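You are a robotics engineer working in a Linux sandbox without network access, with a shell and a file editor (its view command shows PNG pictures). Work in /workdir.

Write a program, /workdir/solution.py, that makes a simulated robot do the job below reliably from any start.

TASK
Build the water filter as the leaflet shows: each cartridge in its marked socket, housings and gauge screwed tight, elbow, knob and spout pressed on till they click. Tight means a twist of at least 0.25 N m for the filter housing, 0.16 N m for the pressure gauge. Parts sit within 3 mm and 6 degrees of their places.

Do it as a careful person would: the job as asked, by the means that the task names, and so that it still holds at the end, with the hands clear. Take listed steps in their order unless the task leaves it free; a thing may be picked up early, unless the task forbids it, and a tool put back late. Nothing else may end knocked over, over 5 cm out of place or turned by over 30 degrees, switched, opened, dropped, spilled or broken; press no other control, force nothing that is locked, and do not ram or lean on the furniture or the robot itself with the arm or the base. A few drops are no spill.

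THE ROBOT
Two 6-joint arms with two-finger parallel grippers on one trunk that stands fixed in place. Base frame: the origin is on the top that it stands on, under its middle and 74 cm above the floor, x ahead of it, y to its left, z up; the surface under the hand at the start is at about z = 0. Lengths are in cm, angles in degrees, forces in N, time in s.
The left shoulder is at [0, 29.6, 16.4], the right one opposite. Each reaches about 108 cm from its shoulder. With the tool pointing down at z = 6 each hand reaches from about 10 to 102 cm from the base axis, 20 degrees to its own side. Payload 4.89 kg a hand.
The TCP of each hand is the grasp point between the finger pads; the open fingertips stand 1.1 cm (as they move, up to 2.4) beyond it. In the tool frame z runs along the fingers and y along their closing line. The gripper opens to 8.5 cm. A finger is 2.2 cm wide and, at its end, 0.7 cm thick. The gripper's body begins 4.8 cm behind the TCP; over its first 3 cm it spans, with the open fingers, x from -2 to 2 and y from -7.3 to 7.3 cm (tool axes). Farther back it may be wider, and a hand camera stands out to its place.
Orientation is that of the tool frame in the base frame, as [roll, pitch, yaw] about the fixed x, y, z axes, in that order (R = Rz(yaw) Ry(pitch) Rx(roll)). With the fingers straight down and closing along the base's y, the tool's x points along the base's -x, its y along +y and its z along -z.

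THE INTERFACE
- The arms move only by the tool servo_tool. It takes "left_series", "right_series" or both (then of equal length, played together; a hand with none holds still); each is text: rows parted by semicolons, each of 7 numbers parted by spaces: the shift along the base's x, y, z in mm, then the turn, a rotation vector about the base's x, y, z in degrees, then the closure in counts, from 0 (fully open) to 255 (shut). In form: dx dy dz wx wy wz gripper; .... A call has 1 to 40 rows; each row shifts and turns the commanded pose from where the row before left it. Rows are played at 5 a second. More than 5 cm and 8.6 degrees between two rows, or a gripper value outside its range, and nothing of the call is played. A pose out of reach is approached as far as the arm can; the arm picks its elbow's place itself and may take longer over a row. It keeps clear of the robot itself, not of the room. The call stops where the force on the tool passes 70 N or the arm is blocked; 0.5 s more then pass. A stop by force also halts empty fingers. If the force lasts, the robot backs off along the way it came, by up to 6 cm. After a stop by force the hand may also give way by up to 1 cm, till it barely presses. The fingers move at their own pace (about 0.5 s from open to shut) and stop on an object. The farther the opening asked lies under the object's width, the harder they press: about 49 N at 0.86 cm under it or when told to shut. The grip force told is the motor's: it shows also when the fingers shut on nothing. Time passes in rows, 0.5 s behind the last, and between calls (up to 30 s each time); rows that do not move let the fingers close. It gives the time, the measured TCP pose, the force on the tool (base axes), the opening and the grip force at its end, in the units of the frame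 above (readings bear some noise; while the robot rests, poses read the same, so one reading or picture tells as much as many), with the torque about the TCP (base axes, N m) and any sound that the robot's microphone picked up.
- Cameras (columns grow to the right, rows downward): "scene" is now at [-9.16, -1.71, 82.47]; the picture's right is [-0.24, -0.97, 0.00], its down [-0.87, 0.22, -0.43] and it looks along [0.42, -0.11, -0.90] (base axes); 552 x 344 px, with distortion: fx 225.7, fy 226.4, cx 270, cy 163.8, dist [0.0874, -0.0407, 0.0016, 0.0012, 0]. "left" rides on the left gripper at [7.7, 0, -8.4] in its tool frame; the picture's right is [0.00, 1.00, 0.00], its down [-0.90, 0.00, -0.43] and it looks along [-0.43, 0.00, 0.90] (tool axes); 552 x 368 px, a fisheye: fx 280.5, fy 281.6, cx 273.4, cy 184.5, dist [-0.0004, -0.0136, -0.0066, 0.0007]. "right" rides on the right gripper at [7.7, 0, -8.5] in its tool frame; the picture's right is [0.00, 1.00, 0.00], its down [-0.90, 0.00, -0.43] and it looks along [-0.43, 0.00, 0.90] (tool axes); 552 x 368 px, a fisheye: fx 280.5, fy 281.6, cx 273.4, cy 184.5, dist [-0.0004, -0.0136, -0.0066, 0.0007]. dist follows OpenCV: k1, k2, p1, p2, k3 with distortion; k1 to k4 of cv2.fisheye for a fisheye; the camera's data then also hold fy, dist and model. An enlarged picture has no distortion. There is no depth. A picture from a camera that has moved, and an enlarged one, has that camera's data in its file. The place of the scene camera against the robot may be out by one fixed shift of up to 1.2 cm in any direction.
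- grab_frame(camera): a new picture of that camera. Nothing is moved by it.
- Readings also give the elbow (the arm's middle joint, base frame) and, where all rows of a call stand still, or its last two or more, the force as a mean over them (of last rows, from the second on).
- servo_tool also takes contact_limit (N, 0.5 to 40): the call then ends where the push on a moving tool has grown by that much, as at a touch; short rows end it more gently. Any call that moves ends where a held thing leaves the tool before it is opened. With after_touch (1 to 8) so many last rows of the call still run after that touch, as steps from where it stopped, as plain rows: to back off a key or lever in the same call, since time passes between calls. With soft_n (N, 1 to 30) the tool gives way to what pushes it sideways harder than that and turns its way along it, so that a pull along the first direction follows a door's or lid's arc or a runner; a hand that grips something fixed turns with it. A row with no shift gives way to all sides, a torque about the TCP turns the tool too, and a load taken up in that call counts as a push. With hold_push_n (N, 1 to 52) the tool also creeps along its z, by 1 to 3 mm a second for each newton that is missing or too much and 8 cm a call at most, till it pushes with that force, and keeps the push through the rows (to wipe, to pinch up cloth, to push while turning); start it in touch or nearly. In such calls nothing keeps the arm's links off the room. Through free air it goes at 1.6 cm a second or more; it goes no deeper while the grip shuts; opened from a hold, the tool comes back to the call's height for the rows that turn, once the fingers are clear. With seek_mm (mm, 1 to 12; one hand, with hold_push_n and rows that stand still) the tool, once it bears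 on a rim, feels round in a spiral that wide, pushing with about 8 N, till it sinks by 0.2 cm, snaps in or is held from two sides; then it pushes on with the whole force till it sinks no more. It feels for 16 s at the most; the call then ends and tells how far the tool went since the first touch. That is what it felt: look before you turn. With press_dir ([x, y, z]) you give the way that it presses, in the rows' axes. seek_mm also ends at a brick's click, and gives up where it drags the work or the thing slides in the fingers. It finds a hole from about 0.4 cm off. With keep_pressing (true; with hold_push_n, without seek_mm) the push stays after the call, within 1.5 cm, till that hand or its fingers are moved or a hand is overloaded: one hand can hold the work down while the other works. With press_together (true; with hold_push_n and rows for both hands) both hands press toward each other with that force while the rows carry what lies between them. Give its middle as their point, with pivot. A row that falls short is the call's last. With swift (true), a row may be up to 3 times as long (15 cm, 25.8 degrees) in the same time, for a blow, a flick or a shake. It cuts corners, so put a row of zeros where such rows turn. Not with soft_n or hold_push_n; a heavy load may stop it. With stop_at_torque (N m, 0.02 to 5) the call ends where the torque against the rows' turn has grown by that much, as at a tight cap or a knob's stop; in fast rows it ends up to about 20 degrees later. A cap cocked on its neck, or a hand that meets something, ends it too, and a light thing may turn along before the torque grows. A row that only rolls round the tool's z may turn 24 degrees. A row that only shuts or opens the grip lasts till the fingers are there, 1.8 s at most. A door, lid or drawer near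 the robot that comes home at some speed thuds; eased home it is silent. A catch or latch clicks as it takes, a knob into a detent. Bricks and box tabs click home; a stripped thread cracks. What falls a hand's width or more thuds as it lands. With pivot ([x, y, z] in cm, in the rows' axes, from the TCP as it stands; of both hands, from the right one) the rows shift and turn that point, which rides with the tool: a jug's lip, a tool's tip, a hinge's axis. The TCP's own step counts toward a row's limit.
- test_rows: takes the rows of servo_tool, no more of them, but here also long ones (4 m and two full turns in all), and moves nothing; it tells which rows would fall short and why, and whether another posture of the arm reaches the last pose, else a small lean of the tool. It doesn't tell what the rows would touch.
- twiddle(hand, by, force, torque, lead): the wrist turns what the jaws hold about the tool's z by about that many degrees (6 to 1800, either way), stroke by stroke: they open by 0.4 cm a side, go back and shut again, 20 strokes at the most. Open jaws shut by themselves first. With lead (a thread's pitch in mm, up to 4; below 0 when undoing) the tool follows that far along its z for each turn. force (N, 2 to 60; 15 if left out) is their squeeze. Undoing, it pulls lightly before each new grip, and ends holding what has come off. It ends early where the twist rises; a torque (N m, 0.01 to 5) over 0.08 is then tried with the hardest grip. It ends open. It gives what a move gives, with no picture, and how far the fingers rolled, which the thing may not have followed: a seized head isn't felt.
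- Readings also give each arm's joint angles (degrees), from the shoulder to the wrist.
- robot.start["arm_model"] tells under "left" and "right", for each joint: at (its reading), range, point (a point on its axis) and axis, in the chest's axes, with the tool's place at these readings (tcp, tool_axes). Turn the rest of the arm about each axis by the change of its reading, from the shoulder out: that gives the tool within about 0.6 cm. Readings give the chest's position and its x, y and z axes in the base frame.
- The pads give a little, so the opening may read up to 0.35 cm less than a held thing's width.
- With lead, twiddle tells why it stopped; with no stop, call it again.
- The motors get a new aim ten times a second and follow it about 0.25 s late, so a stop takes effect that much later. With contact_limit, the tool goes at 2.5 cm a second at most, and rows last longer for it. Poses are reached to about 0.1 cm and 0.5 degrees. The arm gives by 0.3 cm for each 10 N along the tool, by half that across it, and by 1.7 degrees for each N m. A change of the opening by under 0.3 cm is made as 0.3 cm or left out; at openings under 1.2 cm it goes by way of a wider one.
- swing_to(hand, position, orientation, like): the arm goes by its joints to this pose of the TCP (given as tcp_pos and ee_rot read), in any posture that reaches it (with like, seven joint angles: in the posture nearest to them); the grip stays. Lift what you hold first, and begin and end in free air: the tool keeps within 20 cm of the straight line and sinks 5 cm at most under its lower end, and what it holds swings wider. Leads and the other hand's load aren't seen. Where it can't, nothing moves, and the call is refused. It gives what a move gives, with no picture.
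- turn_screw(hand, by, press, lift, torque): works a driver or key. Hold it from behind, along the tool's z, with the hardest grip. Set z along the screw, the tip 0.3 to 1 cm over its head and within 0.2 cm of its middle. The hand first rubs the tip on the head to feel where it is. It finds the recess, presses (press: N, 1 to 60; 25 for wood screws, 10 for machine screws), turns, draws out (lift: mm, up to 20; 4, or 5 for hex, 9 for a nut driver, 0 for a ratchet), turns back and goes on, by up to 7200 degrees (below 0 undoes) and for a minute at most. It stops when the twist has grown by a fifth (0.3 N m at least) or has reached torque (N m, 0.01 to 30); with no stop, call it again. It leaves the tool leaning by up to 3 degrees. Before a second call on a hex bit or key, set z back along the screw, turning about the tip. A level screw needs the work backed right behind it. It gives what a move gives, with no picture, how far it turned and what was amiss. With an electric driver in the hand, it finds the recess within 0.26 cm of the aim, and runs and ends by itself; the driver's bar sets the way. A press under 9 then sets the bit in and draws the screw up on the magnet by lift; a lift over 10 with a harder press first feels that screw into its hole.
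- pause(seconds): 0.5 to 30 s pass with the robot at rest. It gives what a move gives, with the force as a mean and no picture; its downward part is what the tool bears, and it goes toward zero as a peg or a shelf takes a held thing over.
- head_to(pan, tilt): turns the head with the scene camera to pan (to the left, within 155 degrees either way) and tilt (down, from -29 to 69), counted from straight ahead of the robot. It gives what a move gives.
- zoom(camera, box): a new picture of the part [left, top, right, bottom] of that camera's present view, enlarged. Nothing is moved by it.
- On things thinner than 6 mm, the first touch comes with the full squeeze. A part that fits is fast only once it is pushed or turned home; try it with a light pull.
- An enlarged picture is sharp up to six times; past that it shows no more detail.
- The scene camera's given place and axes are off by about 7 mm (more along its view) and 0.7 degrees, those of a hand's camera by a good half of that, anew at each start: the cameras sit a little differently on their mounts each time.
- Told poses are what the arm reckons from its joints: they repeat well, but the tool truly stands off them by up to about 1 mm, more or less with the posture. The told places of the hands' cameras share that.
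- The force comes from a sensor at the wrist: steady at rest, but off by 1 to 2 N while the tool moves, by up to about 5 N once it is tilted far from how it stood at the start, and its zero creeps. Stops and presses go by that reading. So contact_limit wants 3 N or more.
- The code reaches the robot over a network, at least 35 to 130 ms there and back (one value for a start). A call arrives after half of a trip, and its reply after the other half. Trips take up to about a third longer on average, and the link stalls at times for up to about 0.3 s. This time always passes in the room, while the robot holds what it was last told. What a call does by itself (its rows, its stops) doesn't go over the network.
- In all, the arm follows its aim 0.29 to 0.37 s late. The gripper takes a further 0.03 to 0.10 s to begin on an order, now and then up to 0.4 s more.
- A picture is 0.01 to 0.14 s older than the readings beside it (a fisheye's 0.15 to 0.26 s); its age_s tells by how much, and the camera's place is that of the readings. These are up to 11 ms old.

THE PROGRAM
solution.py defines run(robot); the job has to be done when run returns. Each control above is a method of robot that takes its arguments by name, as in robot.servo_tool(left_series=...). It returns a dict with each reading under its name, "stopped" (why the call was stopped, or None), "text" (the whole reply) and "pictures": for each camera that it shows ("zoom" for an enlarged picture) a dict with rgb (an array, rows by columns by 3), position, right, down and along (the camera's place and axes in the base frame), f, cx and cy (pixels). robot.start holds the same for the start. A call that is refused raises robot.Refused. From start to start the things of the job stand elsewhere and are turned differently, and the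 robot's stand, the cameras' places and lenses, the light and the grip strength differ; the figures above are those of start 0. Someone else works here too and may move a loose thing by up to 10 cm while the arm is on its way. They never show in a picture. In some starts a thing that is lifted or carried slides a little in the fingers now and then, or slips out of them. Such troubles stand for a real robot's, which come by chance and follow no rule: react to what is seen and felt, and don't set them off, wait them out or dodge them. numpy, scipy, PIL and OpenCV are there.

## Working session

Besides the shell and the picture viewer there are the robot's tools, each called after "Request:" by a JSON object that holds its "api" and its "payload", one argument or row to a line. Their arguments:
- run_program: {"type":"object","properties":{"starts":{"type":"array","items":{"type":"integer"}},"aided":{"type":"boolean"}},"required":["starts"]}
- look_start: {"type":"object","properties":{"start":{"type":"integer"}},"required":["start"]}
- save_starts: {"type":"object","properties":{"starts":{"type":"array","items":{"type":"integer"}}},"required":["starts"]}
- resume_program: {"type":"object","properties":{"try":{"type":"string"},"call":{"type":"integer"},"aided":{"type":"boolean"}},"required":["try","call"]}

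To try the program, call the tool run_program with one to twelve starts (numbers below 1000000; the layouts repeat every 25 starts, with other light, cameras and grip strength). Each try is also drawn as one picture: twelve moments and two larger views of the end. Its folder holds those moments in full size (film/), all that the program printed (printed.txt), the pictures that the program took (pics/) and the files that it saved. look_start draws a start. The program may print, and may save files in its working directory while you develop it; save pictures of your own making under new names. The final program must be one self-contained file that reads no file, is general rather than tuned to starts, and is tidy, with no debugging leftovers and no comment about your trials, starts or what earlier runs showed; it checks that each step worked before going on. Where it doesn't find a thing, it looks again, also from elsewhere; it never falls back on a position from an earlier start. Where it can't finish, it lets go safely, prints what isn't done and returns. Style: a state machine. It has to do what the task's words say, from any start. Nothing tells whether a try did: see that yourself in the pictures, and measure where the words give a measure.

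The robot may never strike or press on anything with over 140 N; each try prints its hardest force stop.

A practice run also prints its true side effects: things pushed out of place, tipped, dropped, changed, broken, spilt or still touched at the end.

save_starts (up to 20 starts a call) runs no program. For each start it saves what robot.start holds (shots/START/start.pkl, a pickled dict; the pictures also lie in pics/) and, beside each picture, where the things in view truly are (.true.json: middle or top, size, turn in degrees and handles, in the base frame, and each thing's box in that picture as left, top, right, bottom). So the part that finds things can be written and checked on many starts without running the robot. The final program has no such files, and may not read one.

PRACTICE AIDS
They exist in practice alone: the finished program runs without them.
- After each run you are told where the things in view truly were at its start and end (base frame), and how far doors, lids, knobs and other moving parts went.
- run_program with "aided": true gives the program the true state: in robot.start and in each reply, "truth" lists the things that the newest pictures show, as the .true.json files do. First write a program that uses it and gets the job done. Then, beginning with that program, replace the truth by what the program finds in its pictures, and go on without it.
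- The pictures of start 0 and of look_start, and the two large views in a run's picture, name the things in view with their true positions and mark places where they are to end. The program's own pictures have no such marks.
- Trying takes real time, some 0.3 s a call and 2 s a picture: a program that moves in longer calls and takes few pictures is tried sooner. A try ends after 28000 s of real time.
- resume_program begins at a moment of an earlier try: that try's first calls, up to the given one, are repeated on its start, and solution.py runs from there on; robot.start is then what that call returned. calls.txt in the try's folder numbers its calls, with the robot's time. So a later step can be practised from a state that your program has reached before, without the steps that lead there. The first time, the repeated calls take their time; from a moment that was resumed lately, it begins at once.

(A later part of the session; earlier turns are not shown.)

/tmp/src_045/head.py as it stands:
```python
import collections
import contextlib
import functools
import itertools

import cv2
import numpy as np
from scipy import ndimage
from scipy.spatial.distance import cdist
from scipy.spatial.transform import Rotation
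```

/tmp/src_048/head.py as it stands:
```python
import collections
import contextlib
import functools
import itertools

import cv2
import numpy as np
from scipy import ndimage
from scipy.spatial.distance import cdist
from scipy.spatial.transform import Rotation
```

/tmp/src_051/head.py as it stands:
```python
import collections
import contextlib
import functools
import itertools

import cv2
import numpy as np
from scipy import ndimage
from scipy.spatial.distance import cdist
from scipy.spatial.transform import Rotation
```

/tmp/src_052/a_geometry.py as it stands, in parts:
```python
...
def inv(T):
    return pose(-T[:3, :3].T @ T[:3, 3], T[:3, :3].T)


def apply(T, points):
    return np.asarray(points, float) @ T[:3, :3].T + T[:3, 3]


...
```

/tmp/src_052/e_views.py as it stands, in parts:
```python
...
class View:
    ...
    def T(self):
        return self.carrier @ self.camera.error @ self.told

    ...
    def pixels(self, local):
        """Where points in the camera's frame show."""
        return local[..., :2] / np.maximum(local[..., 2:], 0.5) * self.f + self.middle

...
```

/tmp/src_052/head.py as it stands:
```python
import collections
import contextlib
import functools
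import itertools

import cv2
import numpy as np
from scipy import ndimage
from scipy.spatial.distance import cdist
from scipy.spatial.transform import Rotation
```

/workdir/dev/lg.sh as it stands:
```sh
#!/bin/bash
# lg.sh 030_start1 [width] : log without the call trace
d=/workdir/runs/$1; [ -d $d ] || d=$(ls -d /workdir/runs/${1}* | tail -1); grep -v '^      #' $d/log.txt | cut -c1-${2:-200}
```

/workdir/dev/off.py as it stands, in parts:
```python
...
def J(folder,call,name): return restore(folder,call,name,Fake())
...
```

```bash
cd /workdir && cat src/h_eyes.py
```

```text
# ----------------------------------------------------------------------------
# Looking: where the cameras go, and what is learnt from their views
# ----------------------------------------------------------------------------
KIT = {"base": 1, "leaflet": 1, "board": 1, "rest": 1, "gasket": 3, "housing": 3, "mineral": 1, "carbon": 1,
       "sediment": 1, "gauge": 1, "knob": 1, "elbow": 1, "spout": 1, "strainer": 1}  # the most striking first
TALL = ("housing", *CARTRIDGES)
FURNITURE = ("base", "leaflet", "board", "rest")
TABLE = np.mgrid[-12:73:0.5, -82:82.5:0.5].reshape(2, -1).T
BACK = TABLE[(TABLE[:, 0] > 50) & (np.abs(TABLE[:, 1]) < 40)]
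STATIONS = [(52, 62), (28, 62), (4, 62), (4, 38), (28, 38), (52, 38), (52, 13), (28, 13), (4, 13)]
LOOK_BACK = np.array([0.0, 16.0, 76.0, 34.0, 90.0, 0.0])  # joints at which a hand's camera sees its own arm's foot
UNSEEN_FLOOR = 27.0  # the hands stay this high till the leaflet is found
GLIMPSED, LIKELY, SEEN = 0.3, 0.42, 0.55  # grades of likeness
TWO_ENDED = ("housing", "knob")  # these look much the same end for end, unless seen from two sides
PLAY = {"spout": (3, 1)}  # how far a part is likely to swing and to twist between the pads, where that is little


def around(point, radius):
    return TABLE[np.linalg.norm(TABLE - point[:2], axis=1) < radius]


def all_round(slant):
    return [sight_line(azimuth, slant) for azimuth in range(0, 360, 30)]


class Eyes:
    def __init__(self, rig):
        self.rig = rig
        self.cameras = {hand: HandCamera(rig, hand) for hand in HANDS}
        self.head = HeadCamera(rig, "scene")
        self.uncalibrated = list(HANDS)
        self.base = None
        self.mounted = []
        self.lost = []  # where things were last known that have gone from there
        self.refuted = []  # where a close look didn't bear out a thing

    # --- taking views ---
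    def station(self, point, distance, wanted, hands=HANDS, yaw=None, skip=(), others=None):
        """Takes a free hand to where it sees a point from about a wanted side. Gives its camera, or None."""
        rig, options = self.rig, []
        for hand in (hand for hand in hands if not rig.load[hand]):
            for share in (1, 0.8, 1.25, 0.65):
                found = self.cameras[hand].vantage(point, share * distance, wanted, yaw, skip, others)
                if found:
                    options.append((found[0] + 50 * abs(share - 1) + 12 * hands.index(hand), hand, found[1]))
                    if found[0] < 25:
                        break
            if options and min(option[0] for option in options) < 15:
                break
        for _, hand, joints in sorted(options, key=lambda option: option[0])[:2]:
            try:
                if others is None:
                    self.clear_sight(OTHER[hand], (rig.arms[hand].tool(joints) @ self.cameras[hand].place)[:3, 3], point)
                rig.travel(hand, joints, polite=others is not None)
                return self.cameras[hand]
            except NoWay:
                continue
        return None

    def clear_sight(self, hand, eye, point):
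        """Parks an arm that holds nothing, if it is in the line of sight."""
        rig = self.rig
        for k, joints in enumerate([] if rig.load[hand] else [rig.joints(hand), *rig.parks(hand)]):
            a, b, r = rig.arms[hand].links(joints)
            if (segment_gaps(eye, point, a, b) - r)[3:].min() > 6:
                if k:
                    rig.travel(hand, joints, polite=True)
                break

    def look(self, point, size, distance, wanted, hands=None, yaw=None, skip=()):
        """A list with one view of a point, or with none where no camera gets to see it."""
        hands = hands or (HANDS if point[1] > 0 else HANDS[::-1])
        camera = self.station(point, distance, wanted, hands, yaw, skip)
        return [camera.view(point, size)] if camera else []

    def expect(self, views, without=()):
        for view in views:
            view.expect([thing for thing in self.rig.things if thing not in without])

    # --- the first looks ---
    def check_shoulder(self, hand):
        """Finds the tall things within the sweep of an arm's shoulder, without turning that."""
        rig, camera = self.rig, self.cameras[hand]
        foot = rig.arms[hand].root * rig.arms[hand].mirror * [1, 1, 0]
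        with contextlib.suppress(NoWay):
            rig.travel(hand, LOOK_BACK + rig.joints(hand) * np.eye(6)[0], polite=True)
        self.head.face(foot)
        ahead = yaw_of(rig.tool(hand)[:3, 3] - foot)
        from_the_front = [camera.view(foot + 15 * heading(ahead + side) + 4 * EZ, 40) for side in (-65, 65)]
        for views, doubt in ((from_the_front, 1.0), ([self.head.view(foot * [0.5, 0.8, 0], 56)], 2.5)):
            def confirm(thing):
                thing.doubt = doubt
                score = self.follow(thing, [views[0].closer(thing)], 1.0)
                return score > (SEEN if any(norm(thing.centre - spot) < 4 for spot in self.refuted) else LIKELY - 0.02)

            views[0].camera.learn_table(views)
            for kind in TALL:
                if [thing.kind for thing in self.mounted].count(kind) < KIT[kind]:
                    self.discover(kind, views, around(foot, 27), 1, 0.25, confirm)

    def overview(self, wanted=-EZ):
        """Views of all the table from high up, and of the leaflet behind it."""
        rig, views = self.rig, []
        for hand, side in (("left", 1), ("right", -1)):
            rig.travel(OTHER[hand], rig.parks(OTHER[hand])[1], polite=True)
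            for x, y in STATIONS:
                views += self.look(np.array([x, side * y, 0.0]), 48, 50, wanted, (hand, OTHER[hand]))
            views += self.look(np.array([60, side * 10, 8.0]), 80, 55, sight_line(0, 40), (hand,), yaw=180)
        for camera in self.cameras.values():
            camera.learn_table([view for view in views if view.camera is camera])
        return views

    def discover(self, kind, views, spots, count, least, confirm=None, tumbled=False):
        """Adds up to so many things of a kind that show in the views and are confirmed. Gives them with their likeness."""
        def has_room(thing):
            skin = apply(thing.T, thing.shape.skin)
            return all((other.distance(skin) < -0.3).mean() < 0.1 and (other.kind != kind or norm(other.centre - thing.centre) > 1)
                       for other in things if other is not thing)

        things, found = self.rig.things, []
        self.expect(views)
        on_base = support(self.rig.standing(), spots) == PLATE  # searched apart, as the base's own fittings look like parts
        candidates = [(score, Thing(kind, T)) for area in (spots[~on_base], spots[on_base & tumbled]) if len(area)
                      for score, T in find(kind, views, area, self.rig.standing(), count, tumbled)]
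        candidates.sort(key=lambda candidate: -candidate[0])
        for score, thing in [(score, thing) for score, thing in candidates if score > least and not mistaken(thing, views)]:
            if len(found) < count and has_room(thing):
                things.append(thing)
                if (confirm is None or confirm(thing)) and has_room(thing):
                    found.append((score, thing))
                else:
                    things.remove(thing)
        return found

    def make_sure(self, unsure, tall):
        """Looks closely at unsure finds. Tall things that only showed by the shoulders count where one of their kind is wanting."""
        things, wanting = self.rig.things, [*self.missing(), *[thing.kind for thing in unsure]]
        hidden = [thing for thing in tall if thing.kind in wanting and all(norm(thing.centre - other.centre) > 4 for other in things)]
        things += hidden
        for thing in unsure:
            if not self.examine(thing):
                self.forget(thing)
        for thing in hidden:
            things.remove(thing)
            if thing.kind in self.missing():
                things.append(thing)

    def calibrate(self, base, overview=()):
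        """Calibrates those of the hands' cameras that still need it and get to see the base. Tells whether any is done."""
        self.uncalibrated = [hand for hand in self.uncalibrated if not self.fit_mount(hand, base, overview)]
        return len(self.uncalibrated) < len(HANDS)

    def fit_mount(self, hand, base, overview):
        """Finds how a hand's camera sits on its mount, from views of the base. Tells whether that came off."""
        camera = self.cameras[hand]
        away = -90 if hand == "left" else 90
        views = [view for view in overview if view.camera is camera]
        for azimuth, slant, distance, yaw in ((0, 0, 40, 0), (0, 0, 24, 180), (away, 36, 30, away + 180),
                                              (away + 120, 36, 30, away + 300), (away - 120, 36, 30, away + 60)):
            views += self.look(base.centre, 30, distance, sight_line(azimuth, slant), (hand,), yaw, [base])
        self.expect(views, [base])
        views = [view for view in views if view.share(base) > 0.4]
        tracked = [(view, *track(base.shape, base.T, [view], [1.2, 1.2, 0.8, 1, 1, 2])) for view in views]
        tracked = [(view, T) for view, score, T in tracked if score > GLIMPSED]
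        if len(tracked) < 3:
            return False
        views, starts = map(list, zip(*tracked))
        T = fit(base.shape, base.T, views, [9, 9, 0.02, 0.05, 0.05, 9], 0.2, calibrate=True, starts=starts)
        if sharp_likeness(base.shape, T, views) < GLIMPSED:
            camera.error = np.eye(4)
            return False
        base.T = T
        return True

    # --- loose parts ---
    def astride(self, thing):
        """Whether a thing lies over an edge, where it may rest any way."""
        return np.ptp(support(self.rig.standing([thing]), apply(thing.T, thing.shape.skin)[:, :2])) > 0

    def follow(self, thing, views, spread=0.6, either_end=False):
        """Sets the pose of a thing at rest by the views, if they show it about where it was. Gives its likeness."""
        def laid(flat, T):
            """Fits a pose of rest, from where the first view would show it in the place of T."""
            ray, drop = apply(T, shape.centre) - views[0].T[:3, 3], apply(flat, shape.centre) - apply(T, shape.centre)
            flat = rests(thing.kind, shifted(flat, drop[2] / ray[2] * ray), others)[0]
            flat = fit(shape, flat, views, [1, 1, 0.03, 0.5, 0.5, 9], 0.3)
            return sharp_likeness(shape, flat, views), flat

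        def settled(T):
            score, T = track(shape, T, views, [spread, spread, lift, tilt, tilt, turn])
            flat_score, flat = max((laid(flat, T) for flat in rests(thing.kind, T, others)), key=lambda found: found[0])
            if apply(T, shape.skin)[:, 2].min() < -0.5:  # sunk into the table
                return flat_score, flat
            return max(score, flat_score), flat if flat_score > (0.92 if astride else 0.75) * score else T

        shape, others, astride = thing.shape, self.rig.standing([thing]), self.astride(thing)
        self.expect(views, [thing])
        turn = np.degrees(spread / shape.reach)
        lift, tilt = (0.5, max(0.4 * turn, 6)) if astride else (0.3, 0.4 * turn)
        score, T = settled(thing.T)
        if either_end and score > GLIMPSED:
            reversed_score, reversed_T = settled(end_for_end(shape, T))
            if reversed_score > 1.04 * score:
                score, T = reversed_score, reversed_T
        if mistaken(Thing(thing.kind, T), views):
            return 0.0
        if score > LIKELY:
            thing.T = T
        return score

    def find_close_by(self, thing, views):
        """Sets the pose of a thing afresh, if the views show it clearly near its place and lying any way. Gives its likeness."""
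        former = thing.T
        for _, T in find(thing.kind, views, around(thing.centre, 3), self.rig.standing([thing]), 1, True)[:2]:
            thing.T = T
            score = self.follow(thing, views, 0.6, thing.kind in TWO_ENDED and len(views) > 1)
            if score > SEEN:
                return score
        thing.T = former
        return 0.0

    def examine(self, thing):
        """Close views of a thing, from more sides where the first leaves doubt, if they bear out that it is there."""
        views, wanted, two_ended = [], all_round(36), thing.kind in TWO_ENDED
        for enough in (SEEN, LIKELY + 0.04, LIKELY):
            views += self.look(thing.centre, 2 * thing.shape.reach + 6, 24, wanted, skip=[thing])
            score = self.follow(thing, views, 0.6 + thing.doubt / 2, two_ended and len(views) > 1) if views else 0.0
            if views and score < SEEN:
                score = max(score, self.find_close_by(thing, views))
            if score > enough and (len(views) > 1 or enough == LIKELY or not (two_ended or self.astride(thing))):
                thing.doubt = 0.0
                return views
            if score < enough - 0.2:
                break
            wanted = [sight for sight in all_round(36) if all(angle_between(sight, view.T[:3, 2]) > 40 for view in views)] or -EZ
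        self.refuted.append(thing.centre)
        return []

    # --- things that have gone ---
    def missing(self):
        kinds = [thing.kind for thing in self.rig.things]
        return {kind: count - kinds.count(kind) for kind, count in KIT.items() if kinds.count(kind) < count}

    def forget(self, thing):
        self.lost.append(thing.centre * [1, 1, 0])
        for things in (self.rig.things, self.mounted):
            if thing in things:
                things.remove(thing)

    def take_stock(self, views):
        """Forgets the loose things that should be in plain view but don't show."""
        for thing in self.rig.standing([self.base, *self.mounted]):
            near = showing(views, thing.centre, 0.0)
            self.expect(near, [thing])
            plain = [view for view in near if view.share(thing) > 0.8 and thing.kind != "leaflet" and not thing.doubt]
            if plain and likeness(thing.shape, thing.T[None], plain, 0.4)[0] < 0.2:
                self.forget(thing)

    def sweeps(self):
        """Ever wider looks for what has gone: the views of each, and the spots to search in them."""
        for point in self.lost:
            yield self.look(point, 40, 40, -EZ), around(point, 20)
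        for point in self.lost:
            views = [view for side in (0, 120, 240) for view in self.look(point, 46, 40, sight_line(side, 36))]
            yield views, around(point, 28)
        for wanted in (-EZ, all_round(36)):
            yield self.overview(wanted), TABLE

    # --- parts in a hand ---
    def weigh_up(self, hand, views, spread):
        """Sets how the held part sits in a hand by the views. Gives its likeness."""
        def guesses():
            """Where it may sit, and give or take how much: as it was taken, slid a little, or hanging by one end."""
            yield in_hand, spread, *np.minimum(np.degrees(spread / shape.reach), PLAY.get(thing.kind, (10, 10)))
            yield in_hand, 2.0, *np.minimum(np.degrees(2.0 / shape.reach), (25, 12))
            if best < LIKELY:
                centre, steps = apply(in_hand, shape.centre), np.arange(-shape.reach, shape.reach, 1.0)
                swings = np.array([turned(in_hand, angle * EY, centre) for angle in range(0, 360, 15)])
                poses = moved(swings[:, None], [[x - centre[0], 0, z - centre[2]] for x in steps for z in steps + 1])
                yield search(shape, poses.reshape(-1, 4, 4), views, 1.0, [1, 0.2, 1, 3, 10, 6], 2, hand)[0], 0.5, 6, 6

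        rig = self.rig
        thing, in_hand = rig.load[hand]
        self.expect(views, [thing])
        shape, best = thing.shape, 0.0
        for guess, slide, swing, spin in guesses():
            score, found = track(shape, guess, views, [slide, 0.15, slide, 2, swing, spin], hand)
            if score > max(best * 1.25, GLIMPSED - 0.05):
                best, rig.load[hand], thing.T = score, (thing, found), rig.tool(hand) @ found
            if best > SEEN:
                break
        if not best:
            raise Setback(f"the {thing.kind} isn't to be seen in the {hand} hand")
        return best

    # --- the base and what is on it ---
    def seating(self, part, views):
        """The likeness and the pose of a part in its seat. One that isn't round may point any way, or sit cocked."""
        self.expect(views, [part])
        shape = part.shape
        poses = np.array([turned(part.T, spin * EZ) for spin in range(0, 1 if shape.round else 360, 2)])
        found = [track(shape, poses[likeness(shape, poses, views, 0.25).argmax()], views, [0.08, 0.08, 0.5, 3, 3, 2])]
        if not shape.round and found[0][0] < SEEN:
            leans = [twist([0, 0, 0.8, x, y, 0]) for x in range(-30, 31, 10) for y in range(-30, 31, 10)]
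            for T in search(shape, (poses[::6, None] @ leans).reshape(-1, 4, 4), views, 0.5, [0.4, 0.4, 0.4, 6, 6, 6], 3):
                score, T = track(shape, T, views, [0.3, 0.3, 0.3, 5, 5, 5])
                found += [(score, T)] * bool(score > max(LIKELY, 1.25 * found[0][0]))
        return max(found, key=lambda option: option[0])

    def move_base(self, T):
        change = T @ inv(self.base.T)
        for thing in self.mounted:
            thing.T = change @ thing.T
        self.base.T = T

    def anchor(self, views, spread):
        """Sets the base's pose by the views, then each view's place by the base. Gives the base's likeness."""
        base = self.base
        self.expect(views, [base])
        T = track(base.shape, base.T, views, [spread, spread, 0, 0, 0, 3 * spread])[1]
        score = sharp_likeness(base.shape, T, views, lenient=True)
        if score > GLIMPSED:
            self.move_base(T)
            for view in views:
                view.carrier = T @ inv(fit(base.shape, T, [view], [0.15, 0.15, 0.1, 0.3, 0.3, 0.3], 0.25)) @ view.carrier
        return score

    def refind_base(self):
        """Looks for the base where it was and round there, from one side after another. Tells whether it shows."""
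        base = self.base
        for wanted in (-EZ, sight_line(0, 36), sight_line(120, 36), sight_line(240, 36)):
            views = self.look(base.centre, 52, 44, wanted, skip=[base, *self.mounted])
            if not views:
                continue
            self.expect(views, [base, *self.mounted])
            former, tried = base.T, []
            for T in [former, *[T for _, T in find("base", views, around(base.centre, 14), [], 1)]]:
                if angle_between(former[:3, 0], T[:3, 0]) < 60:
                    self.move_base(T)
                    self.expect(views, [base])
                    tried.append(track(base.shape, T, views, [0.9, 0.9, 0, 0, 0, 2.7]))
            score, T = max(tried, key=lambda found: found[0])
            self.move_base(T if score > LIKELY else former)
            if score > LIKELY:
                return True
        return False
```

```bash
cd /workdir && sed -n 75,260p src/g_grips.py
```

```text
@functools.lru_cache(maxsize=None)
def grips(kind):
    """The ways to hold a kind of part in which the hand doesn't run into it, the plainest first."""
    found = []
    for way, (width, height, depth) in HOLDS[kind].items():
        point = np.array([*OFF_AXIS.get((kind, way), (0, 0)), height])
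        skews = (0,) if SHAPES[kind].round or way in ("top", "foot") else SKEWS
        for (fingers, closing), sign, lean, skew in itertools.product(WAYS[way], (1, -1), LEANS, skews):
            closing = rot(skew * fingers) @ closing
            R = rot(lean * closing)
            z, tip = R @ fingers, point + depth * R @ fingers
            corner = kind == "gasket" and lean != 0  # only the pads' lower corners get down to it
            if corner:
                tip = point + depth * fingers + 0.22 / np.tan(np.radians(lean)) * EX - 1.1 * np.sign(lean) * R[:, 0]
            grip = Grip(frame(tip - fingertip(width) * z, z, sign * closing), 0.5 if corner else width, way, lean, skew)
            spots, radii = grip.points(grip.opening)
            if abs(lean) < 40 if kind == "gasket" else (SHAPES[kind].distance(spots) > radii - 0.1).all():
                found.append(grip)
    return sorted(found, key=lambda grip: grip.cost)


def hands_fit(given, taken):
    """Whether one hand can take a part by one grip while the other holds it by another, and the other can then leave."""
    for still, moving in ((given, taken), (taken, given)):
        spots, radii = moving.points(moving.opening)
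        if (hand_shape(round(still.width, 1)).distance(apply(inv(still.T), spots)) < radii + 0.1).any():
            return False
    return angle_between(given.T[:3, 2], taken.T[:3, 2]) > 60


def spins(shape):
    """The turns about its axis that leave a part the same."""
    return np.array([twist([0, 0, 0, 0, 0, yaw]) for yaw in range(0, 360, 15 if shape.round else 360)])


class Planner:
    def __init__(self, rig):
        self.rig = rig
        self.tried = collections.Counter()  # how often each hand has tried each grip in this step

    def costs(self, hand, poses, away, gap, skip=()):
        """How awkward each pose of the hand is, with the straight way out of it; inf where it can't be."""
        rig, arm = self.rig, self.rig.arms[hand]
        Q = arm.solve(poses)
        cost = np.maximum(np.abs(Q[:, 5]) - 120, 0) / 3 + np.abs(Q[:, 4] - 90) / 10 + np.abs(Q[:, 2] - 100) / 6
        cost, away = np.nan_to_num(cost, nan=np.inf), np.broadcast_to(away, (len(poses), 3))
        for distance, least, ample in ((0.5, 0.25, 1.2), (0, 0, 0), (4, 0.3, 1.5), (10, 0.5, 2.5)):
            live = np.flatnonzero(np.isfinite(cost))
            there = arm.solve(moved(poses[live], distance * away[live]))
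            room = rig.room(hand, there, gap, None, skip, -TIP_SLACK, other=rig.parks(OTHER[hand])[-1])
            cost[live] += np.where(room > least, 30 * np.maximum(ample - room.clip(0), 0), np.inf)
        return cost

    def mount(self, hand, thing, T, gap, step, base):
        """The cost of mounting a part that the hand holds at T in the part's frame, and the best spin for it."""
        turns = spins(thing.shape)
        height = (step.rim if step.fastening == "strip down" else step.home) + 0.4
        cost = self.costs(hand, step.seat(base, height) @ turns @ T, EZ, gap, [thing])
        if step.fastening == "screw":
            cost = cost + np.minimum(np.roll(cost, 3), 200) / 2
        return cost.min(), turns[cost.argmin()]

    def pick(self, thing, step=None, base=None):
        """The hand, the grip and the part's pose to take it by, and whether that leads on to the step's seat."""
        @functools.lru_cache(maxsize=None)
        def mounting(hand, grip):
            return self.mount(hand, thing, grip.T, grip.opening, step, base)[0] if grip.way == "top" else np.inf

        def onward(hand, grip):
            cost = min(mounting(hand, grip), ASIDE_COST)
            for taken in grips(thing.kind):
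                if HANDOVER_COST + taken.cost < cost and taken.way == "top" and hands_fit(grip, taken):
                    cost = min(cost, HANDOVER_COST + taken.cost + mounting(OTHER[hand], taken))
            return cost

        best, choice = np.inf, None
        level = thing.shape.round and thing.T[2, 2] ** 2 < 0.5
        parts = (frame(thing.T[:3, 3], thing.T[:3, 2], EZ) if level else thing.T) @ spins(thing.shape)
        parts = moved(parts, max(-apply(thing.T, thing.shape.skin)[:, 2].min(), 0) * EZ)  # it can't lie lower than the table
        if thing.kind == "strainer":  # its ends are alike
            parts = np.vstack([parts, end_for_end(thing.shape, parts)])
        for grip, hand in itertools.product(grips(thing.kind), HANDS):
            poses = parts @ grip.T
            slant = np.degrees(np.arccos(np.clip(-poses[:, 2, 2], -1, 1)))
            cost = grip.cost + slant / 2 + 150 * np.abs(poses[:, 2, 1]) + self.rig.short_of(hand, thing.T) / 8
            cost += 10 * self.tried[hand, grip] ** 2
            rest = 0.0 if step and not grip.skew else ASIDE_COST
            live = np.flatnonzero((slant < 50) & (cost + rest < best))
            if len(live):
                cost = cost[live] + self.costs(hand, poses[live], -poses[live, :3, 2], grip.opening, [thing])
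                if cost.min() + rest < best:
                    rest = rest or onward(hand, grip)
                    if cost.min() + rest < best:
                        best, choice = cost.min() + rest, (hand, grip, parts[live[cost.argmin()]], rest < ASIDE_COST)
        return choice

    def drag(self, thing):
        """For a lying part: the hand, its opening and pose with the fingertips astride the part, and a shift into the open."""
        if "side" not in HOLDS[thing.kind] or thing.T[2, 2] ** 2 > 0.5:
            return None
        width, height, _ = HOLDS[thing.kind]["side"]
        gap, hold = 0.7 * width, frame(apply(thing.T, [0, 0, height]), -EZ, np.cross(thing.T[:3, 2], EZ))
        turns = np.array(list(itertools.product((0, 12, -12, 24, -24), (0, 20, -20), (0, 180))))
        poses = np.array([hold @ twist([0, 0, 0, roll, lean, 0]) @ twist([0, 0, -0.36 * width - fingertip(gap), 0, 0, spin])
                          for roll, lean, spin in turns])
        shifts = np.array([6 * heading(azimuth) for azimuth in range(0, 360, 20)])
        skins = apply(thing.T, thing.shape.skin) + np.linspace(0, 1, 5)[:, None, None, None] * shifts[:, None]
        free = np.array([self.rig.room_for(skin, 0.0, [thing], floor=-9) for skin in skins])
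        gains = np.minimum(free[-1], 4) - np.linalg.norm(thing.centre + shifts - [34, 0, 0], axis=1) / 20
        gains -= (shifts @ thing.T[:3, 2]) ** 2 / 12  # lengthwise the fingertips may slide off
        for k in np.argsort(-gains):
            if free[1:, k].min() > free[0, k] - 0.1 and free[-1, k] > free[0, k] + 1:
                for hand in sorted(HANDS, key=lambda hand: self.rig.short_of(hand, thing.T)):
                    costs = np.abs(turns) @ [1, 0.5, 0] + sum(
                        self.costs(hand, moved(poses, share * shifts[k]), -poses[:, :3, 2], gap, [thing]) for share in (0, 0.5, 1))
                    if costs.min() < np.inf:
                        return hand, gap, poses[costs.argmin()], shifts[k]
        return None

    def open_spots(self, near, skip):
        """Spots in the middle of the table, how far the next thing is from each, and how far they are from a point."""
        spots = np.mgrid[16:53:4, -40:41:4, 1:2].reshape(3, -1).T.astype(float)
        free = np.min([thing.distance(spots) for thing in (STAND, *self.rig.standing(skip))], 0)
        return spots - EZ, free, np.linalg.norm((spots - near)[:, :2], axis=1)

    def meeting(self, giver, given, step, base):
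        """The other hand's grip and the part's pose for a handover: low over open table, both hands leaning down."""
        rig, taker = self.rig, OTHER[giver]
        thing, in_hand = rig.load[giver]
        options = [(taken.cost + self.mount(taker, thing, taken.T, taken.opening, step, base)[0], k, taken)
                   for k, taken in enumerate(grips(thing.kind)) if taken.way == "top" and hands_fit(given, taken)]
        spots, free, far = self.open_spots(np.array([32.0, 0, 0]), [thing])
        spot_costs = far / 3 + 2 * np.maximum(12 - free, 0) + 2 * np.maximum(14 - base.distance(spots), 0)
        for cost, _, taken in sorted(options):
            if cost == np.inf:
                break
            u, v = given.T[:3, 2], taken.T[:3, 2]
            local = frame(thing.shape.centre, unit(u + v) if norm(u + v) > 0.3 else given.T[:3, 1], u - v)
            toward = 90 if giver == "right" else -90
            ways = list(itertools.product((18, 23, 30), range(-60, 61, 20), (0, -20, 20)))
            turns = np.array([frame(z * EZ, -EZ, heading(toward + yaw)) @ twist([0, 0, 0, tip, 0, 0]) for z, yaw, tip in ways])
            parts = moved(turns @ inv(local), spots[:, None]).reshape(-1, 4, 4)
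            mine, theirs = rig.arms[giver].solve(parts @ inv(in_hand)), rig.arms[taker].solve(parts @ taken.T)
            costs = (spot_costs[:, None] + np.abs(ways) @ [1.5, 0.1, 0.3]).ravel()
            costs += 2 * rig.random.random(len(costs))
            for Q in (mine, theirs):
                costs += np.maximum(np.abs(Q[:, 5]) - 150, 0) + np.maximum(np.abs(Q[:, 4] - 90) - 50, 0)
            order = np.argsort(costs)[:np.isfinite(costs).sum()]
            for batch in np.array_split(order, len(order) // 100 + 1)[:40]:
                for (hand, held), back in itertools.product(((giver, inv(in_hand)), (taker, taken.T)), (0, STANDOFF)):
                    Q = rig.arms[hand].solve(parts[batch] @ held @ pose(-back * EZ))
                    room = rig.room(hand, Q, floor=rig.floor, other=rig.parks(OTHER[hand])[-1])
                    batch, Q = batch[room > TRAVEL_ROOM + 0.5], Q[room > TRAVEL_ROOM + 0.5]
                    if len(batch):
                        batch = batch[rig.arm_margin(hand, Q, (theirs if hand == giver else mine)[batch]) > 1.0]
                if len(batch):
                    return taken, parts[batch[0]]
        return None

    def resting_place(self, hand, gap):
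        """A pose for the held part on open table, out of the shoulders' way; if it can be, one in which it rests."""
        rig = self.rig
        thing, in_hand = rig.load[hand]
        spots, free, far = self.open_spots(np.array([34.0, 0, 0]), [thing])
        roots = np.min([np.linalg.norm((spots - arm.root * arm.mirror)[:, :2], axis=1) for arm in rig.arms.values()], 0)
        costs = far / 2 + 6 * np.maximum(thing.shape.reach + 5 - free, 0) + 1000 * ((roots < 26) | (free < thing.shape.reach))
        best = np.argsort(costs)[:30]
        as_held = turned(thing.T, rotvec(rot_between(rig.tool(hand)[:3, 2], -EZ)))
        for T in (rests(thing.kind, as_held, [])[0], as_held):
            turns = np.array([on_origin(thing.shape, rot(yaw * EZ) @ T[:3, :3]) for yaw in range(0, 360, 45)])
            parts = moved(turns, spots[best, None]).reshape(-1, 4, 4)
            total = np.repeat(costs[best], 8) + self.costs(hand, moved(parts, 0.2 * EZ) @ inv(in_hand), EZ, gap, [thing])
            if total.min() < 1000:
                return parts[total.argmin()]
        raise Setback(f"there is no place to put down the {thing.kind}")

    def upright(self, point, gap, hands, skip):
        """A hand and its costs for standing straight over a point at each of 24 yaws."""
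        poses = np.array([pose(point, rot(yaw * EZ) @ FLIP) for yaw in range(0, 360, 15)])
        for hand in hands:
            costs = self.costs(hand, poses, EZ, gap, skip)
            if costs.min() < np.inf:
                return hand, poses, costs
        raise Setback("neither hand can stand over the part")
```

```bash
cd /workdir && dev/lg.sh 051_start221 170 | tail -42; cat dev/off.py | head -40; ls runs/051_start221 | grep state | sort -t_ -k2 -n | tail -8 | tr '\n' ' '
```

```text
    anchor #181 0.80 moved [ 0.1  -0.06  0.  ] [ 0.   0.  -0.1] nudges ['[-0.01  0.01  0.01]'] 
    seating #182 gasket 0.59 views 1 off [-0.01  0.06  0.  ] [1.3 0.1 0. ] 
TICK_OFF #182 t428 cpu105 gasket
NEXT_STEP #183 t430 cpu105 gasket
LOCATE #183 t430 cpu105 gasket
    follow #185 gasket 0.56 views 1 at [24.97 31.49  1.75] moved [0.09 0.19 0.1 ] [-1.6 -0.1 -0. ] 
PICK #185 t432 cpu106 gasket
    pick #185 left top lean 0 on True
    follow #189 gasket 0.70 views 1 at [25.   31.53  1.75] moved [0.03 0.03 0.  ] [ 0.2 -0.3 -0. ] 
    follow #189 gasket 0.68 views 2 at [24.98 31.51  1.77] moved [-0.02 -0.02  0.02] [ 0.1 -0.1  0. ] 
CARRY #195 t456 cpu107 gasket
AIM #198 t475 cpu108 gasket
    anchor #200 0.86 moved [0.11 0.16 0.  ] [ 0.  0. -0.] nudges ['[-0.01  0.08 -0.02]', '[ 0.04 -0.03  0.02]'] 
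    weigh_up #202 0.80 views 2 in-hand change [0.19 0.12 0.1 ] [1.6 0.1 0. ] foot [ 34.77 -13.16  12.35] 
  !! Setback('the gasket slipped out of the left hand') [('aim', 2289), ('feel', 729), ('line', 706), ('play', 696)]
RECOVER #204 t479 cpu109 gasket
    find base ['0.60 [30.4 -5.6  2.6]', '0.40 [30.4 -5.6  2.6]', '0.36 [35.8 -4.   2.7]'] 0s
INSPECT #210 t492 cpu110 gasket
    anchor #213 0.77 moved [ 0.02 -0.05 -0.  ] [ 0.  -0.   0.3] nudges ['[0.02 0.06 0.06]'] 
    seating #214 gasket 0.25 views 1 off [ 0.03 -0.03  0.24] [3.  2.3 0. ] 
    anchor #218 0.80 moved [ 0.09 -0.01 -0.  ] [ 0.  -0.  -0.4] nudges ['[-0.01 -0.    0.03]'] 
    seating #219 gasket 0.14 views 1 off [ 0.03 -0.02 -0.47] [ 0.3  2.5 -0. ] 
    anchor #221 0.80 moved [ 0.06 -0.09  0.  ] [ 0. -0. -0.] nudges ['[-0.01  0.01 -0.01]'] 
    seating #222 gasket 0.13 views 1 off [-0.03  0.07 -0.18] [3. 1. 0.] 
    anchor #224 0.77 moved [-0.01  0.18 -0.  ] [ 0.  -0.   0.1] nudges ['[0.07 0.07 0.1 ]'] 
    seating #225 gasket 0.22 views 1 off [-0.01 -0.03  0.3 ] [3.  1.8 0. ] 
    forget #225 gasket [ 34.89 -13.23   3.25] 
  !! Setback("the gasket isn't in its seat") [('inspect', 2513), ('see_seated', 2535)]
RECOVER #225 t528 cpu114 gasket
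NEXT_STEP #225 t528 cpu114 gasket
SEARCH #225 t528 cpu114 gasket
    find gasket ['0.17 [ 24.3 -24.9   2.8]', '0.15 [ 24.  -24.9   0.9]', '0.13 [ 26.5 -25.2   0.5]', '0.08 [ 26.8 -24.3   1.8]'] 0s
    find gasket ['0.12 [ 28.9 -18.3   4.1]', '0.10 [27.4 -9.2  4.8]', '0.09 [27.7 -9.2  5. ]', '0.09 [ 33.9 -13.4   4.3]'] 0s
    find gasket ['0.19 [23.9 11.7  2.8]', '0.18 [ 24.  -25.5   0.4]', '0.13 [ 38.2 -11.4   2.7]', '0.12 [46.3  9.4  0.8]'] 1s
    find gasket ['0.17 [ 38.  -11.9   2.2]', '0.12 [24.   6.2  5. ]', '0.09 [ 33.6 -13.2   3.3]', '0.09 [ 28.6 -18.2   2.8]'] 0s
    find gasket ['0.19 [24.  32.8  0.7]', '0.18 [ 26.5 -25.6   1. ]', '0.17 [ 26.7 -48.3   0.2]', '0.16 [ 30.6 -58.7   0.5]'] 2s
    find gasket ['0.33 [31.4  2.8  4. ]', '0.15 [ 35.5 -13.    3.6]', '0.11 [ 37.  -11.    2.4]', '0.11 [ 37.9 -12.    1.6]'] 1s
    find gasket ['0.19 [ 30.8 -58.5   0.1]', '0.15 [24.4 33.5  0.5]', '0.15 [ 26.4 -25.3   1.2]', '0.15 [25.9 32.8  0.3]'] 2s
    find gasket ['0.33 [31.8  4.3  3.5]', '0.30 [32.8 -4.3  3.2]', '0.12 [ 36.2 -13.5   3.2]', '0.10 [ 28.8 -18.3   2.2]'] 1s
    follow #331 gasket 0.59 views 1 at [31.69  3.2   3.25] moved [-0.1  -1.13 -0.25] [-15.8   4.6   0.4] 
GIVE_UP #331 t825 cpu146 gasket
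FINISH #331 t825 cpu146 gasket
import sys,glob
for f in ['/workdir/src/head.py']+sorted(glob.glob('/workdir/src/[a-i]_*.py'))+['/workdir/dev/w.py']: exec(compile(open(f).read(),f,'exec'))
LOG=sys.stdout
class Fake:
    n=0; Refused=KeyError
    def __init__(s): s.start=pickle.load(open('/workdir/shots/13/start.pkl','rb'))
def snapshot(*a): pass
def J(folder,call,name): return restore(folder,call,name,Fake())
src=open('/workdir/dev/load.py').read(); exec(src[src.index('def mont'):src.index('def table_colour')])
state_204_recover.pkl state_210_inspect.pkl state_225_failed.pkl state_225_next_step.pkl state_225_recover.pkl state_225_search.pkl state_331_finish.pkl state_331_give_up.pkl 
```

```bash
cd /workdir && sed -n 1,205p src/d_motion.py
```

```text
# ----------------------------------------------------------------------------
# Moving: the controls in terms of poses, and paths that keep clear of everything
# ----------------------------------------------------------------------------
OPEN = 8.5
TRAVEL_FLOOR = 9.5  # nothing of a travelling hand or its load comes within TRAVEL_ROOM of this height
TRAVEL_ROOM = 2.0
PARKS = np.array([[swing, -5.0, 90.0, 85.0, 90.0, 0.0] for swing in (-70, -115, -162)])
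STAND = Thing("stand", np.eye(4))
POLE = np.array([[0.6, 0, 11], [-9, 0, 83]]), np.array([[-12.2, 0, 76.4], [-9, 0, 84]]), np.array([1.6, 9.0])  # and the head
SELF_PAIRS = np.array([(i, j) for j, first in enumerate((5, 5, 5, 6, 9, 9, 10)) for i in range(first, 14 if j > 2 else 10)]).T
ARMS_APART = np.full((14, 14), 3.5)
ARMS_APART[3:5, 3:] = ARMS_APART[3:, 3:5] = 7.0  # the elbows are bulkier than their capsules
ARMS_APART[9:, 9:] = 0.0
ARMS_APART[10:, 10:] = ARMS_APART[10:, :3] = -99.0  # these go by the gripper's finer model
FEET_APART = np.array([3.1, 2.2, 3.2, 3.1, 2.2, 2.2])  # from the gripper to the first links of its arm and of the other
LOAD_APART = np.array([0, 0, 0, 4, 4, 1, 1] * 2 + [1, 1, 1, 0, 0])  # from a load to its arm, the other arm and the pole
SWINGS = np.arange(-170.0, 171.0)
JOINT_WEIGHTS = np.array([1, 1, 0.8, 0.5, 0.4, 0.25])


class Setback(Exception):
    """A step didn't come out as it should."""


class NoWay(Setback):
    """An arm can't get somewhere; nothing has gone wrong yet."""


def moved(poses, shifts):
    """Each of the poses with its shift; the arguments broadcast."""
    poses = poses + np.zeros(np.shape(shifts)[:-1] + (4, 4))
    poses[..., :3, 3] += shifts
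    return poses


class Rig:
    """The robot with its latest readings, what it holds and what stands round it."""

    def __init__(self, robot):
        self.robot = robot
        self.readings = dict(robot.start)
        self.arms = {hand: Arm(hand, robot.start) for hand in HANDS}
        self.aims = {hand: self.tool(hand) for hand in HANDS}  # the commanded poses, from which rows count
        self.closure = {hand: 0 for hand in HANDS}
        self.load = {hand: None for hand in HANDS}  # the thing held and its pose in the tool frame
        self.came_by = {hand: [] for hand in HANDS}  # the corners of each arm's last path
        self.things = []
        self.floor = TRAVEL_FLOOR
        self.clicked = self.bumped = False
        self.random = np.random.default_rng(1)

    # --- readings ---
    def note(self, reply):
        self.readings.update(reply)
        self.clicked |= any(line.startswith("heard") and ("snap" in line or "click" in line) for line in reply["text"].splitlines())
        return reply

    def tool(self, hand):
        turn = Rotation.from_euler("xyz", self.readings[hand + "_ee_rot"], degrees=True)
        return pose(self.readings[hand + "_tcp_pos"], turn.as_matrix())

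    def joints(self, hand):
        return np.delete(np.array(self.readings[hand + "_joint angles"], float), 2)

    def gap(self, hand):
        return self.readings[hand + "_finger_gap"]

    def holds(self, hand, grip):
        """Whether the fingers press on something as wide as the grip is meant for."""
        return abs(self.gap(hand) - grip.width) < 0.35 + abs(grip.skew) / 60 and self.readings[hand + "_grasp_force"] > 3

    def force(self, hand):
        return np.array(self.readings[hand + "_force"], float)

    def torque(self, hand):
        return np.array(self.readings[hand + "_ft_torque"], float)

    # --- plain moves ---
    def hold(self, hand, thing, grip):
        """Takes note that the thing is in the hand; the fingers have centred it between them."""
        off = (inv(self.tool(hand)) @ thing.T @ grip.T)[:3, 3]
        self.load[hand] = thing, pose(off * [1, 0, 1]) @ inv(grip.T)

    def play(self, hand, poses, **options):
        """Runs through the poses; an opening among them is taken up on the way. Gives the last reply."""
        for first in range(0, len(poses), 40):
            rows, last = [], self.aims[hand]
            for T in poses[first:first + 40]:
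                if np.ndim(T) == 0:
                    self.closure[hand], T = int(np.clip(round(255 * (1 - T / OPEN)), 0, 255)), last
                shift, turn = difference(last, T)
                rows.append(" ".join(f"{value:.3f}" for value in (*shift * 10, *turn)) + f" {self.closure[hand]}")
                last = T
            reply = self.note(self.robot.servo_tool(**{hand + "_series": ";".join(rows)}, **options))
            shift, turn = difference(last, self.tool(hand))
            arrived = not reply["stopped"] and "hold_push_n" not in options and norm(shift) < 0.2 and norm(turn) < 0.8
            self.aims[hand] = shifted(last, shift / 2) if arrived else self.tool(hand)
            if self.load[hand]:
                thing, in_hand = self.load[hand]
                thing.T = self.tool(hand) @ in_hand
                if "left the tool" in (reply["stopped"] or ""):
                    self.load[hand] = None
                    raise Setback(f"the {thing.kind} slipped out of the {hand} hand")
            self.bumped |= "leant on" in reply["text"]
            if reply["stopped"] or "out of reach" in reply["text"]:
                break
        return reply

    def line(self, hand, goal, step=2.0, **options):
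        """Moves straight to a pose, by so many cm a row."""
        shift, turn = difference(self.tool(hand), goal)
        count = int(max(norm(shift) / step, norm(turn) / 8)) + 1
        return self.play(hand, between(self.tool(hand), goal, count), **options)

    def stand(self, hand, count=1, **options):
        return self.play(hand, [self.aims[hand]] * count, **options)

    def jaws(self, hand, gap):
        return self.play(hand, [gap])

    def short_of(self, hand, goal):
        return norm(difference(self.tool(hand), goal)[0])

    def settle(self, hand, goal):
        """Works off what is left of the way to a pose in free air. The arm ignores tiny steps, so it hops there."""
        for _ in range(3):
            shift, turn = difference(self.tool(hand), goal)
            if norm(shift[:2]) < 0.05 and abs(shift[2]) < 0.15 and norm(turn) < 0.7:
                return
            self.play(hand, between(self.tool(hand), shifted(goal, 0.3 * EZ), int(max(norm(shift), norm(turn) / 6)) + 1) + [goal])
        if self.short_of(hand, goal) > 0.3:
            raise Setback(f"the {hand} hand can't get to where it is to be")

    def feel(self, hand, goal, step=0.5, limit=5.0):
        """Moves straight to a pose, but stops at a touch. Tells whether there was one."""
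        return bool(self.line(hand, goal, step, contact_limit=limit)["stopped"])

    def ease(self, hand, unloaded):
        """Takes the strain out of the arm, so that it doesn't spring when it lets go."""
        for _ in range(3):
            T, strain = self.aims[hand], self.force(hand) - unloaded
            if norm(strain) < 3.5:
                break
            give = 0.015 * (strain + T[:3, 2] * (strain @ T[:3, 2]))
            self.play(hand, [turned(shifted(T, give), self.torque(hand) * 1.2)])

    # --- room to move ---
    def balls(self, gap, load):
        balls = hand_balls(round(gap, 1))
        if load:
            skin = apply(load[1], load[0].shape.skin)
            balls = np.vstack([balls, np.column_stack([skin, np.full(len(skin), 0.1)])])
        return balls

    def standing(self, skip=()):
        """The things that are in no hand."""
        held = [load[0] for load in self.load.values() if load]
        return [thing for thing in self.things if thing not in skip and thing not in held]

    def room_for(self, points, radii, skip=(), floor=0.0):
        """The least gap between sets of balls [m, n, 3] and the things or the table."""
        gaps = points[..., 2] - floor - radii
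        radii = np.broadcast_to(radii, gaps.shape)
        for thing in (STAND, *self.standing(skip)):
            near = np.linalg.norm(points - thing.centre, axis=-1) - radii < thing.shape.reach + 3
            if near.any():
                gaps[near] = np.minimum(gaps[near], thing.distance(points[near]) - radii[near])
        return gaps.min(-1)

    def swing(self, hand):
        """The range of the first joint over which the shoulder's housing meets none of the things."""
        arm, now = self.arms[hand], self.joints(hand)[0]
        gaps = np.full(len(SWINGS), 9.0)
        for thing in self.standing():
            gaps = np.minimum(gaps, arm.shoulder_gaps(SWINGS, thing))
        blocked = SWINGS[gaps < min(0.5, np.interp(now, SWINGS, gaps) - 0.1)]
        return max([-180, *blocked[blocked < now]]), min([180, *blocked[blocked > now]])

    def cramps(self, thing):
        """Whether a thing stands within the sweep of a shoulder."""
        return any(np.min(arm.shoulder_gaps(SWINGS, thing)) < 0.5 for arm in self.arms.values())

    def parks(self, hand):
        """Joints at which the arm is out of the way, from near to far."""
        parks = PARKS.copy()
        parks[:, 0] = np.maximum(parks[:, 0], self.swing(hand)[0] + 1)
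        return parks

    def aside(self, hand):
        """The joints of the other arm once it has made all the way it can."""
        return self.joints(OTHER[hand]) if self.load[OTHER[hand]] else self.parks(OTHER[hand])[-1]

    def feet_margin(self, hand, Q, gap, starts, ends, radii):
        """How much farther than needed the gripper stays off the first links of both arms."""
        T, balls = self.arms[hand].tool(Q), hand_balls(round(self.gap(hand) if gap is None else gap, 1))
        margin = point_gaps((T @ [0, 0, -8, 1])[:, None, :3], starts, ends) - radii - FEET_APART - 13
        near = margin.min(1) < 3
        points = balls[:, :3] @ T[near, :3, :3].transpose(0, 2, 1) + T[near, None, :3, 3]
        gaps = point_gaps(points[:, :, None], starts[near, None], ends[near, None]) - balls[:, 3:]
        margin[near] = gaps.min(1) - radii - FEET_APART
        return margin

    def arm_margin(self, hand, Q, other, gap=None):
```

```bash
cd /workdir && sed -n 205,245p src/d_motion.py && dev/lg.sh 051_start222 150 | grep -v "find\|follow" | tail -14; export OMP_NUM_THREADS=1; cat > /tmp/v222.py <<'EOF'
exec(open('/workdir/dev/off.py').read())
job=J('051_start222',795,'give_up')
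P=np.array([80.1,46.8,2.8]); ims=[]
for v in job.recent:
    l=apply(inv(v.T),P); u=v.pixels(l); h,w=v.rgb.shape[:2]
    if l[2]>0 and 0<u[0]<w and 0<u[1]<h:
        print(v.call,v.T[:3,3],u,w,h); ims.append(v.rgb)
print(len(job.recent))
im=cv2.imread(sorted(glob.glob('/workdir/runs/051_start222/film/*.png'))[-1]); print(im.shape)
cv2.imwrite('/tmp/m.png',np.hstack([cv2.resize(im,(int(im.shape[1]*400/im.shape[0]),400))]+[cv2.resize(i[...,::-1],(int(i.shape[1]*400/i.shape[0]),400)) for i in ims[:2]]))
EOF
python /tmp/v222.py
```

```text
    def arm_margin(self, hand, Q, other, gap=None):
        """How much farther than needed the arm's links stay off the robot, the table and the things at joints Q [m, 6]."""
        arm, (low, high) = self.arms[hand], self.swing(hand)
        a, b, r = arm.links(Q)
        c, d, _ = self.arms[OTHER[hand]].links(other)
        i, j = SELF_PAIRS
        shares = np.linspace(0, 1, 7)[:, None, None, None]
        points = (a[:, 3:9] + shares * (b - a)[:, 3:9]).transpose(1, 0, 2, 3).reshape(len(Q), -1, 3)
        margins = [
            segment_gaps(a[:, i], b[:, i], a[:, j], b[:, j]) - r[i] - r[j] - 3.7,
            segment_gaps(a[:, 3:, None], b[:, 3:, None], POLE[0], POLE[1]) - r[3:, None] - POLE[2] - 2,
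            segment_gaps(a[:, :, None], b[:, :, None], c[:, None], d[:, None]) - r[:, None] - r - ARMS_APART,
            self.feet_margin(hand, Q, gap, np.hstack([a[:, :3], c[:, :3]]), np.hstack([b[:, :3], d[:, :3]]), np.tile(r[:3], 2)),
            self.room_for(points[:, 1:], np.tile(r[3:9], 7)[1:]) - 2,
            72 - b[..., 0] - np.maximum(b[..., 2] - 52, 0),  # a wall stands ahead, with a shelf high up
            np.minimum(105 - np.abs(b[..., 1]), 60 + b[..., 0]),
        ]
        margin = np.min([margin.reshape(len(Q), -1).min(1) for margin in margins], 0)
        return np.where(arm.allows(Q) & (Q[:, 0] > low) & (Q[:, 0] < high), margin, -99.0)

    def load_room(self, hand, Q, other, load):
        """How far a load stays off the robot's links at joints Q."""
        (a, b, r), (c, d, _) = self.arms[hand].links(Q), self.arms[OTHER[hand]].links(other)
        starts, ends = (np.hstack([own[:, :7], theirs[:, :10], np.tile(pole, (len(Q), 1, 1))])
                        for own, theirs, pole in ((a, c, POLE[0]), (b, d, POLE[1])))
        T, points = self.arms[hand].tool(Q) @ load[1], load[0].shape.skin[::4]
        points = points @ T[:, :3, :3].transpose(0, 2, 1) + T[:, None, :3, 3]
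        gaps = point_gaps(points[:, :, None], starts[:, None], ends[:, None]).min(1)
        return (gaps - np.concatenate([r[:7], r[:10], POLE[2]]) - LOAD_APART).min(1)

    def room(self, hand, Q, gap=None, load="held", skip=(), floor=0.0, other=None, margin=0.0):
        """How far the hand with its load stays off everything at joints Q [m, 6]; -inf where the arm can't be.

        The other arm counts as it stands, or at the joints given. The arm's links are to keep the margin."""
        Q = np.atleast_2d(Q)
        other = np.broadcast_to(self.joints(OTHER[hand]) if other is None else other, Q.shape)
        load = self.load[hand] if isinstance(load, str) else load
        room = np.full(len(Q), -np.inf)
        good = np.flatnonzero(np.isfinite(Q + other).all(1))
        if len(good):
            good = good[self.arm_margin(hand, Q[good], other[good], gap) > np.broadcast_to(margin, len(Q))[good]]
    weigh_up #639 0.74 views 2 in-hand change [ 0.43 -0.02 -0.01] [0.3 2.5 0. ] foot [38.69 -5.53 15.46] 
    anchor #646 0.76 moved [-0.01  0.01  0.  ] [-0.  -0.  -0.1] nudges ['[-0.01  0.03 -0.01]', '[ 0.1  -0.02 -0.05]'] 
    weigh_up #648 0.74 views 2 in-hand change [-0.   -0.   -0.01] [ 0.  0. -0.] foot [39.   -5.69  5.51] 
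INSERT #649 t1364 cpu215 housing
    push #651 9 N foot 4.30 (entered 4.42 home 3.47) click False
SCREW #656 t1377 cpu215 housing
    tighten #691 True
INSPECT #693 t1454 cpu215 housing
    lift_off #697 high -0.02
TICK_OFF #697 t1461 cpu215 housing
NEXT_STEP #698 t1462 cpu215 housing
SEARCH #698 t1462 cpu215 housing
GIVE_UP #795 t1727 cpu255 housing
FINISH #795 t1727 cpu255 housing
702 [51.63 62.2  50.4 ] [549.23 468.15] 552 552
716 [52.21 37.57 50.49] [ 86.06 522.76] 552 552
724 [27.8  10.25 52.96] [110.28 175.54] 552 552
749 [ 27.39 -10.2   52.92] [ 22.94 182.35] 552 552
752 [26.71 76.53 41.07] [ 83.08 226.83] 552 552
754 [ 2.77 76.77 41.02] [ 33.4  113.99] 552 552
764 [37.34 63.32 41.03] [115.33 518.39] 552 552
772 [27.7  10.28 53.02] [109.26 175.13] 552 552
795 [ 27.6  -10.43  52.92] [ 22.89 178.61] 552 552
40
(400, 640, 3)
```

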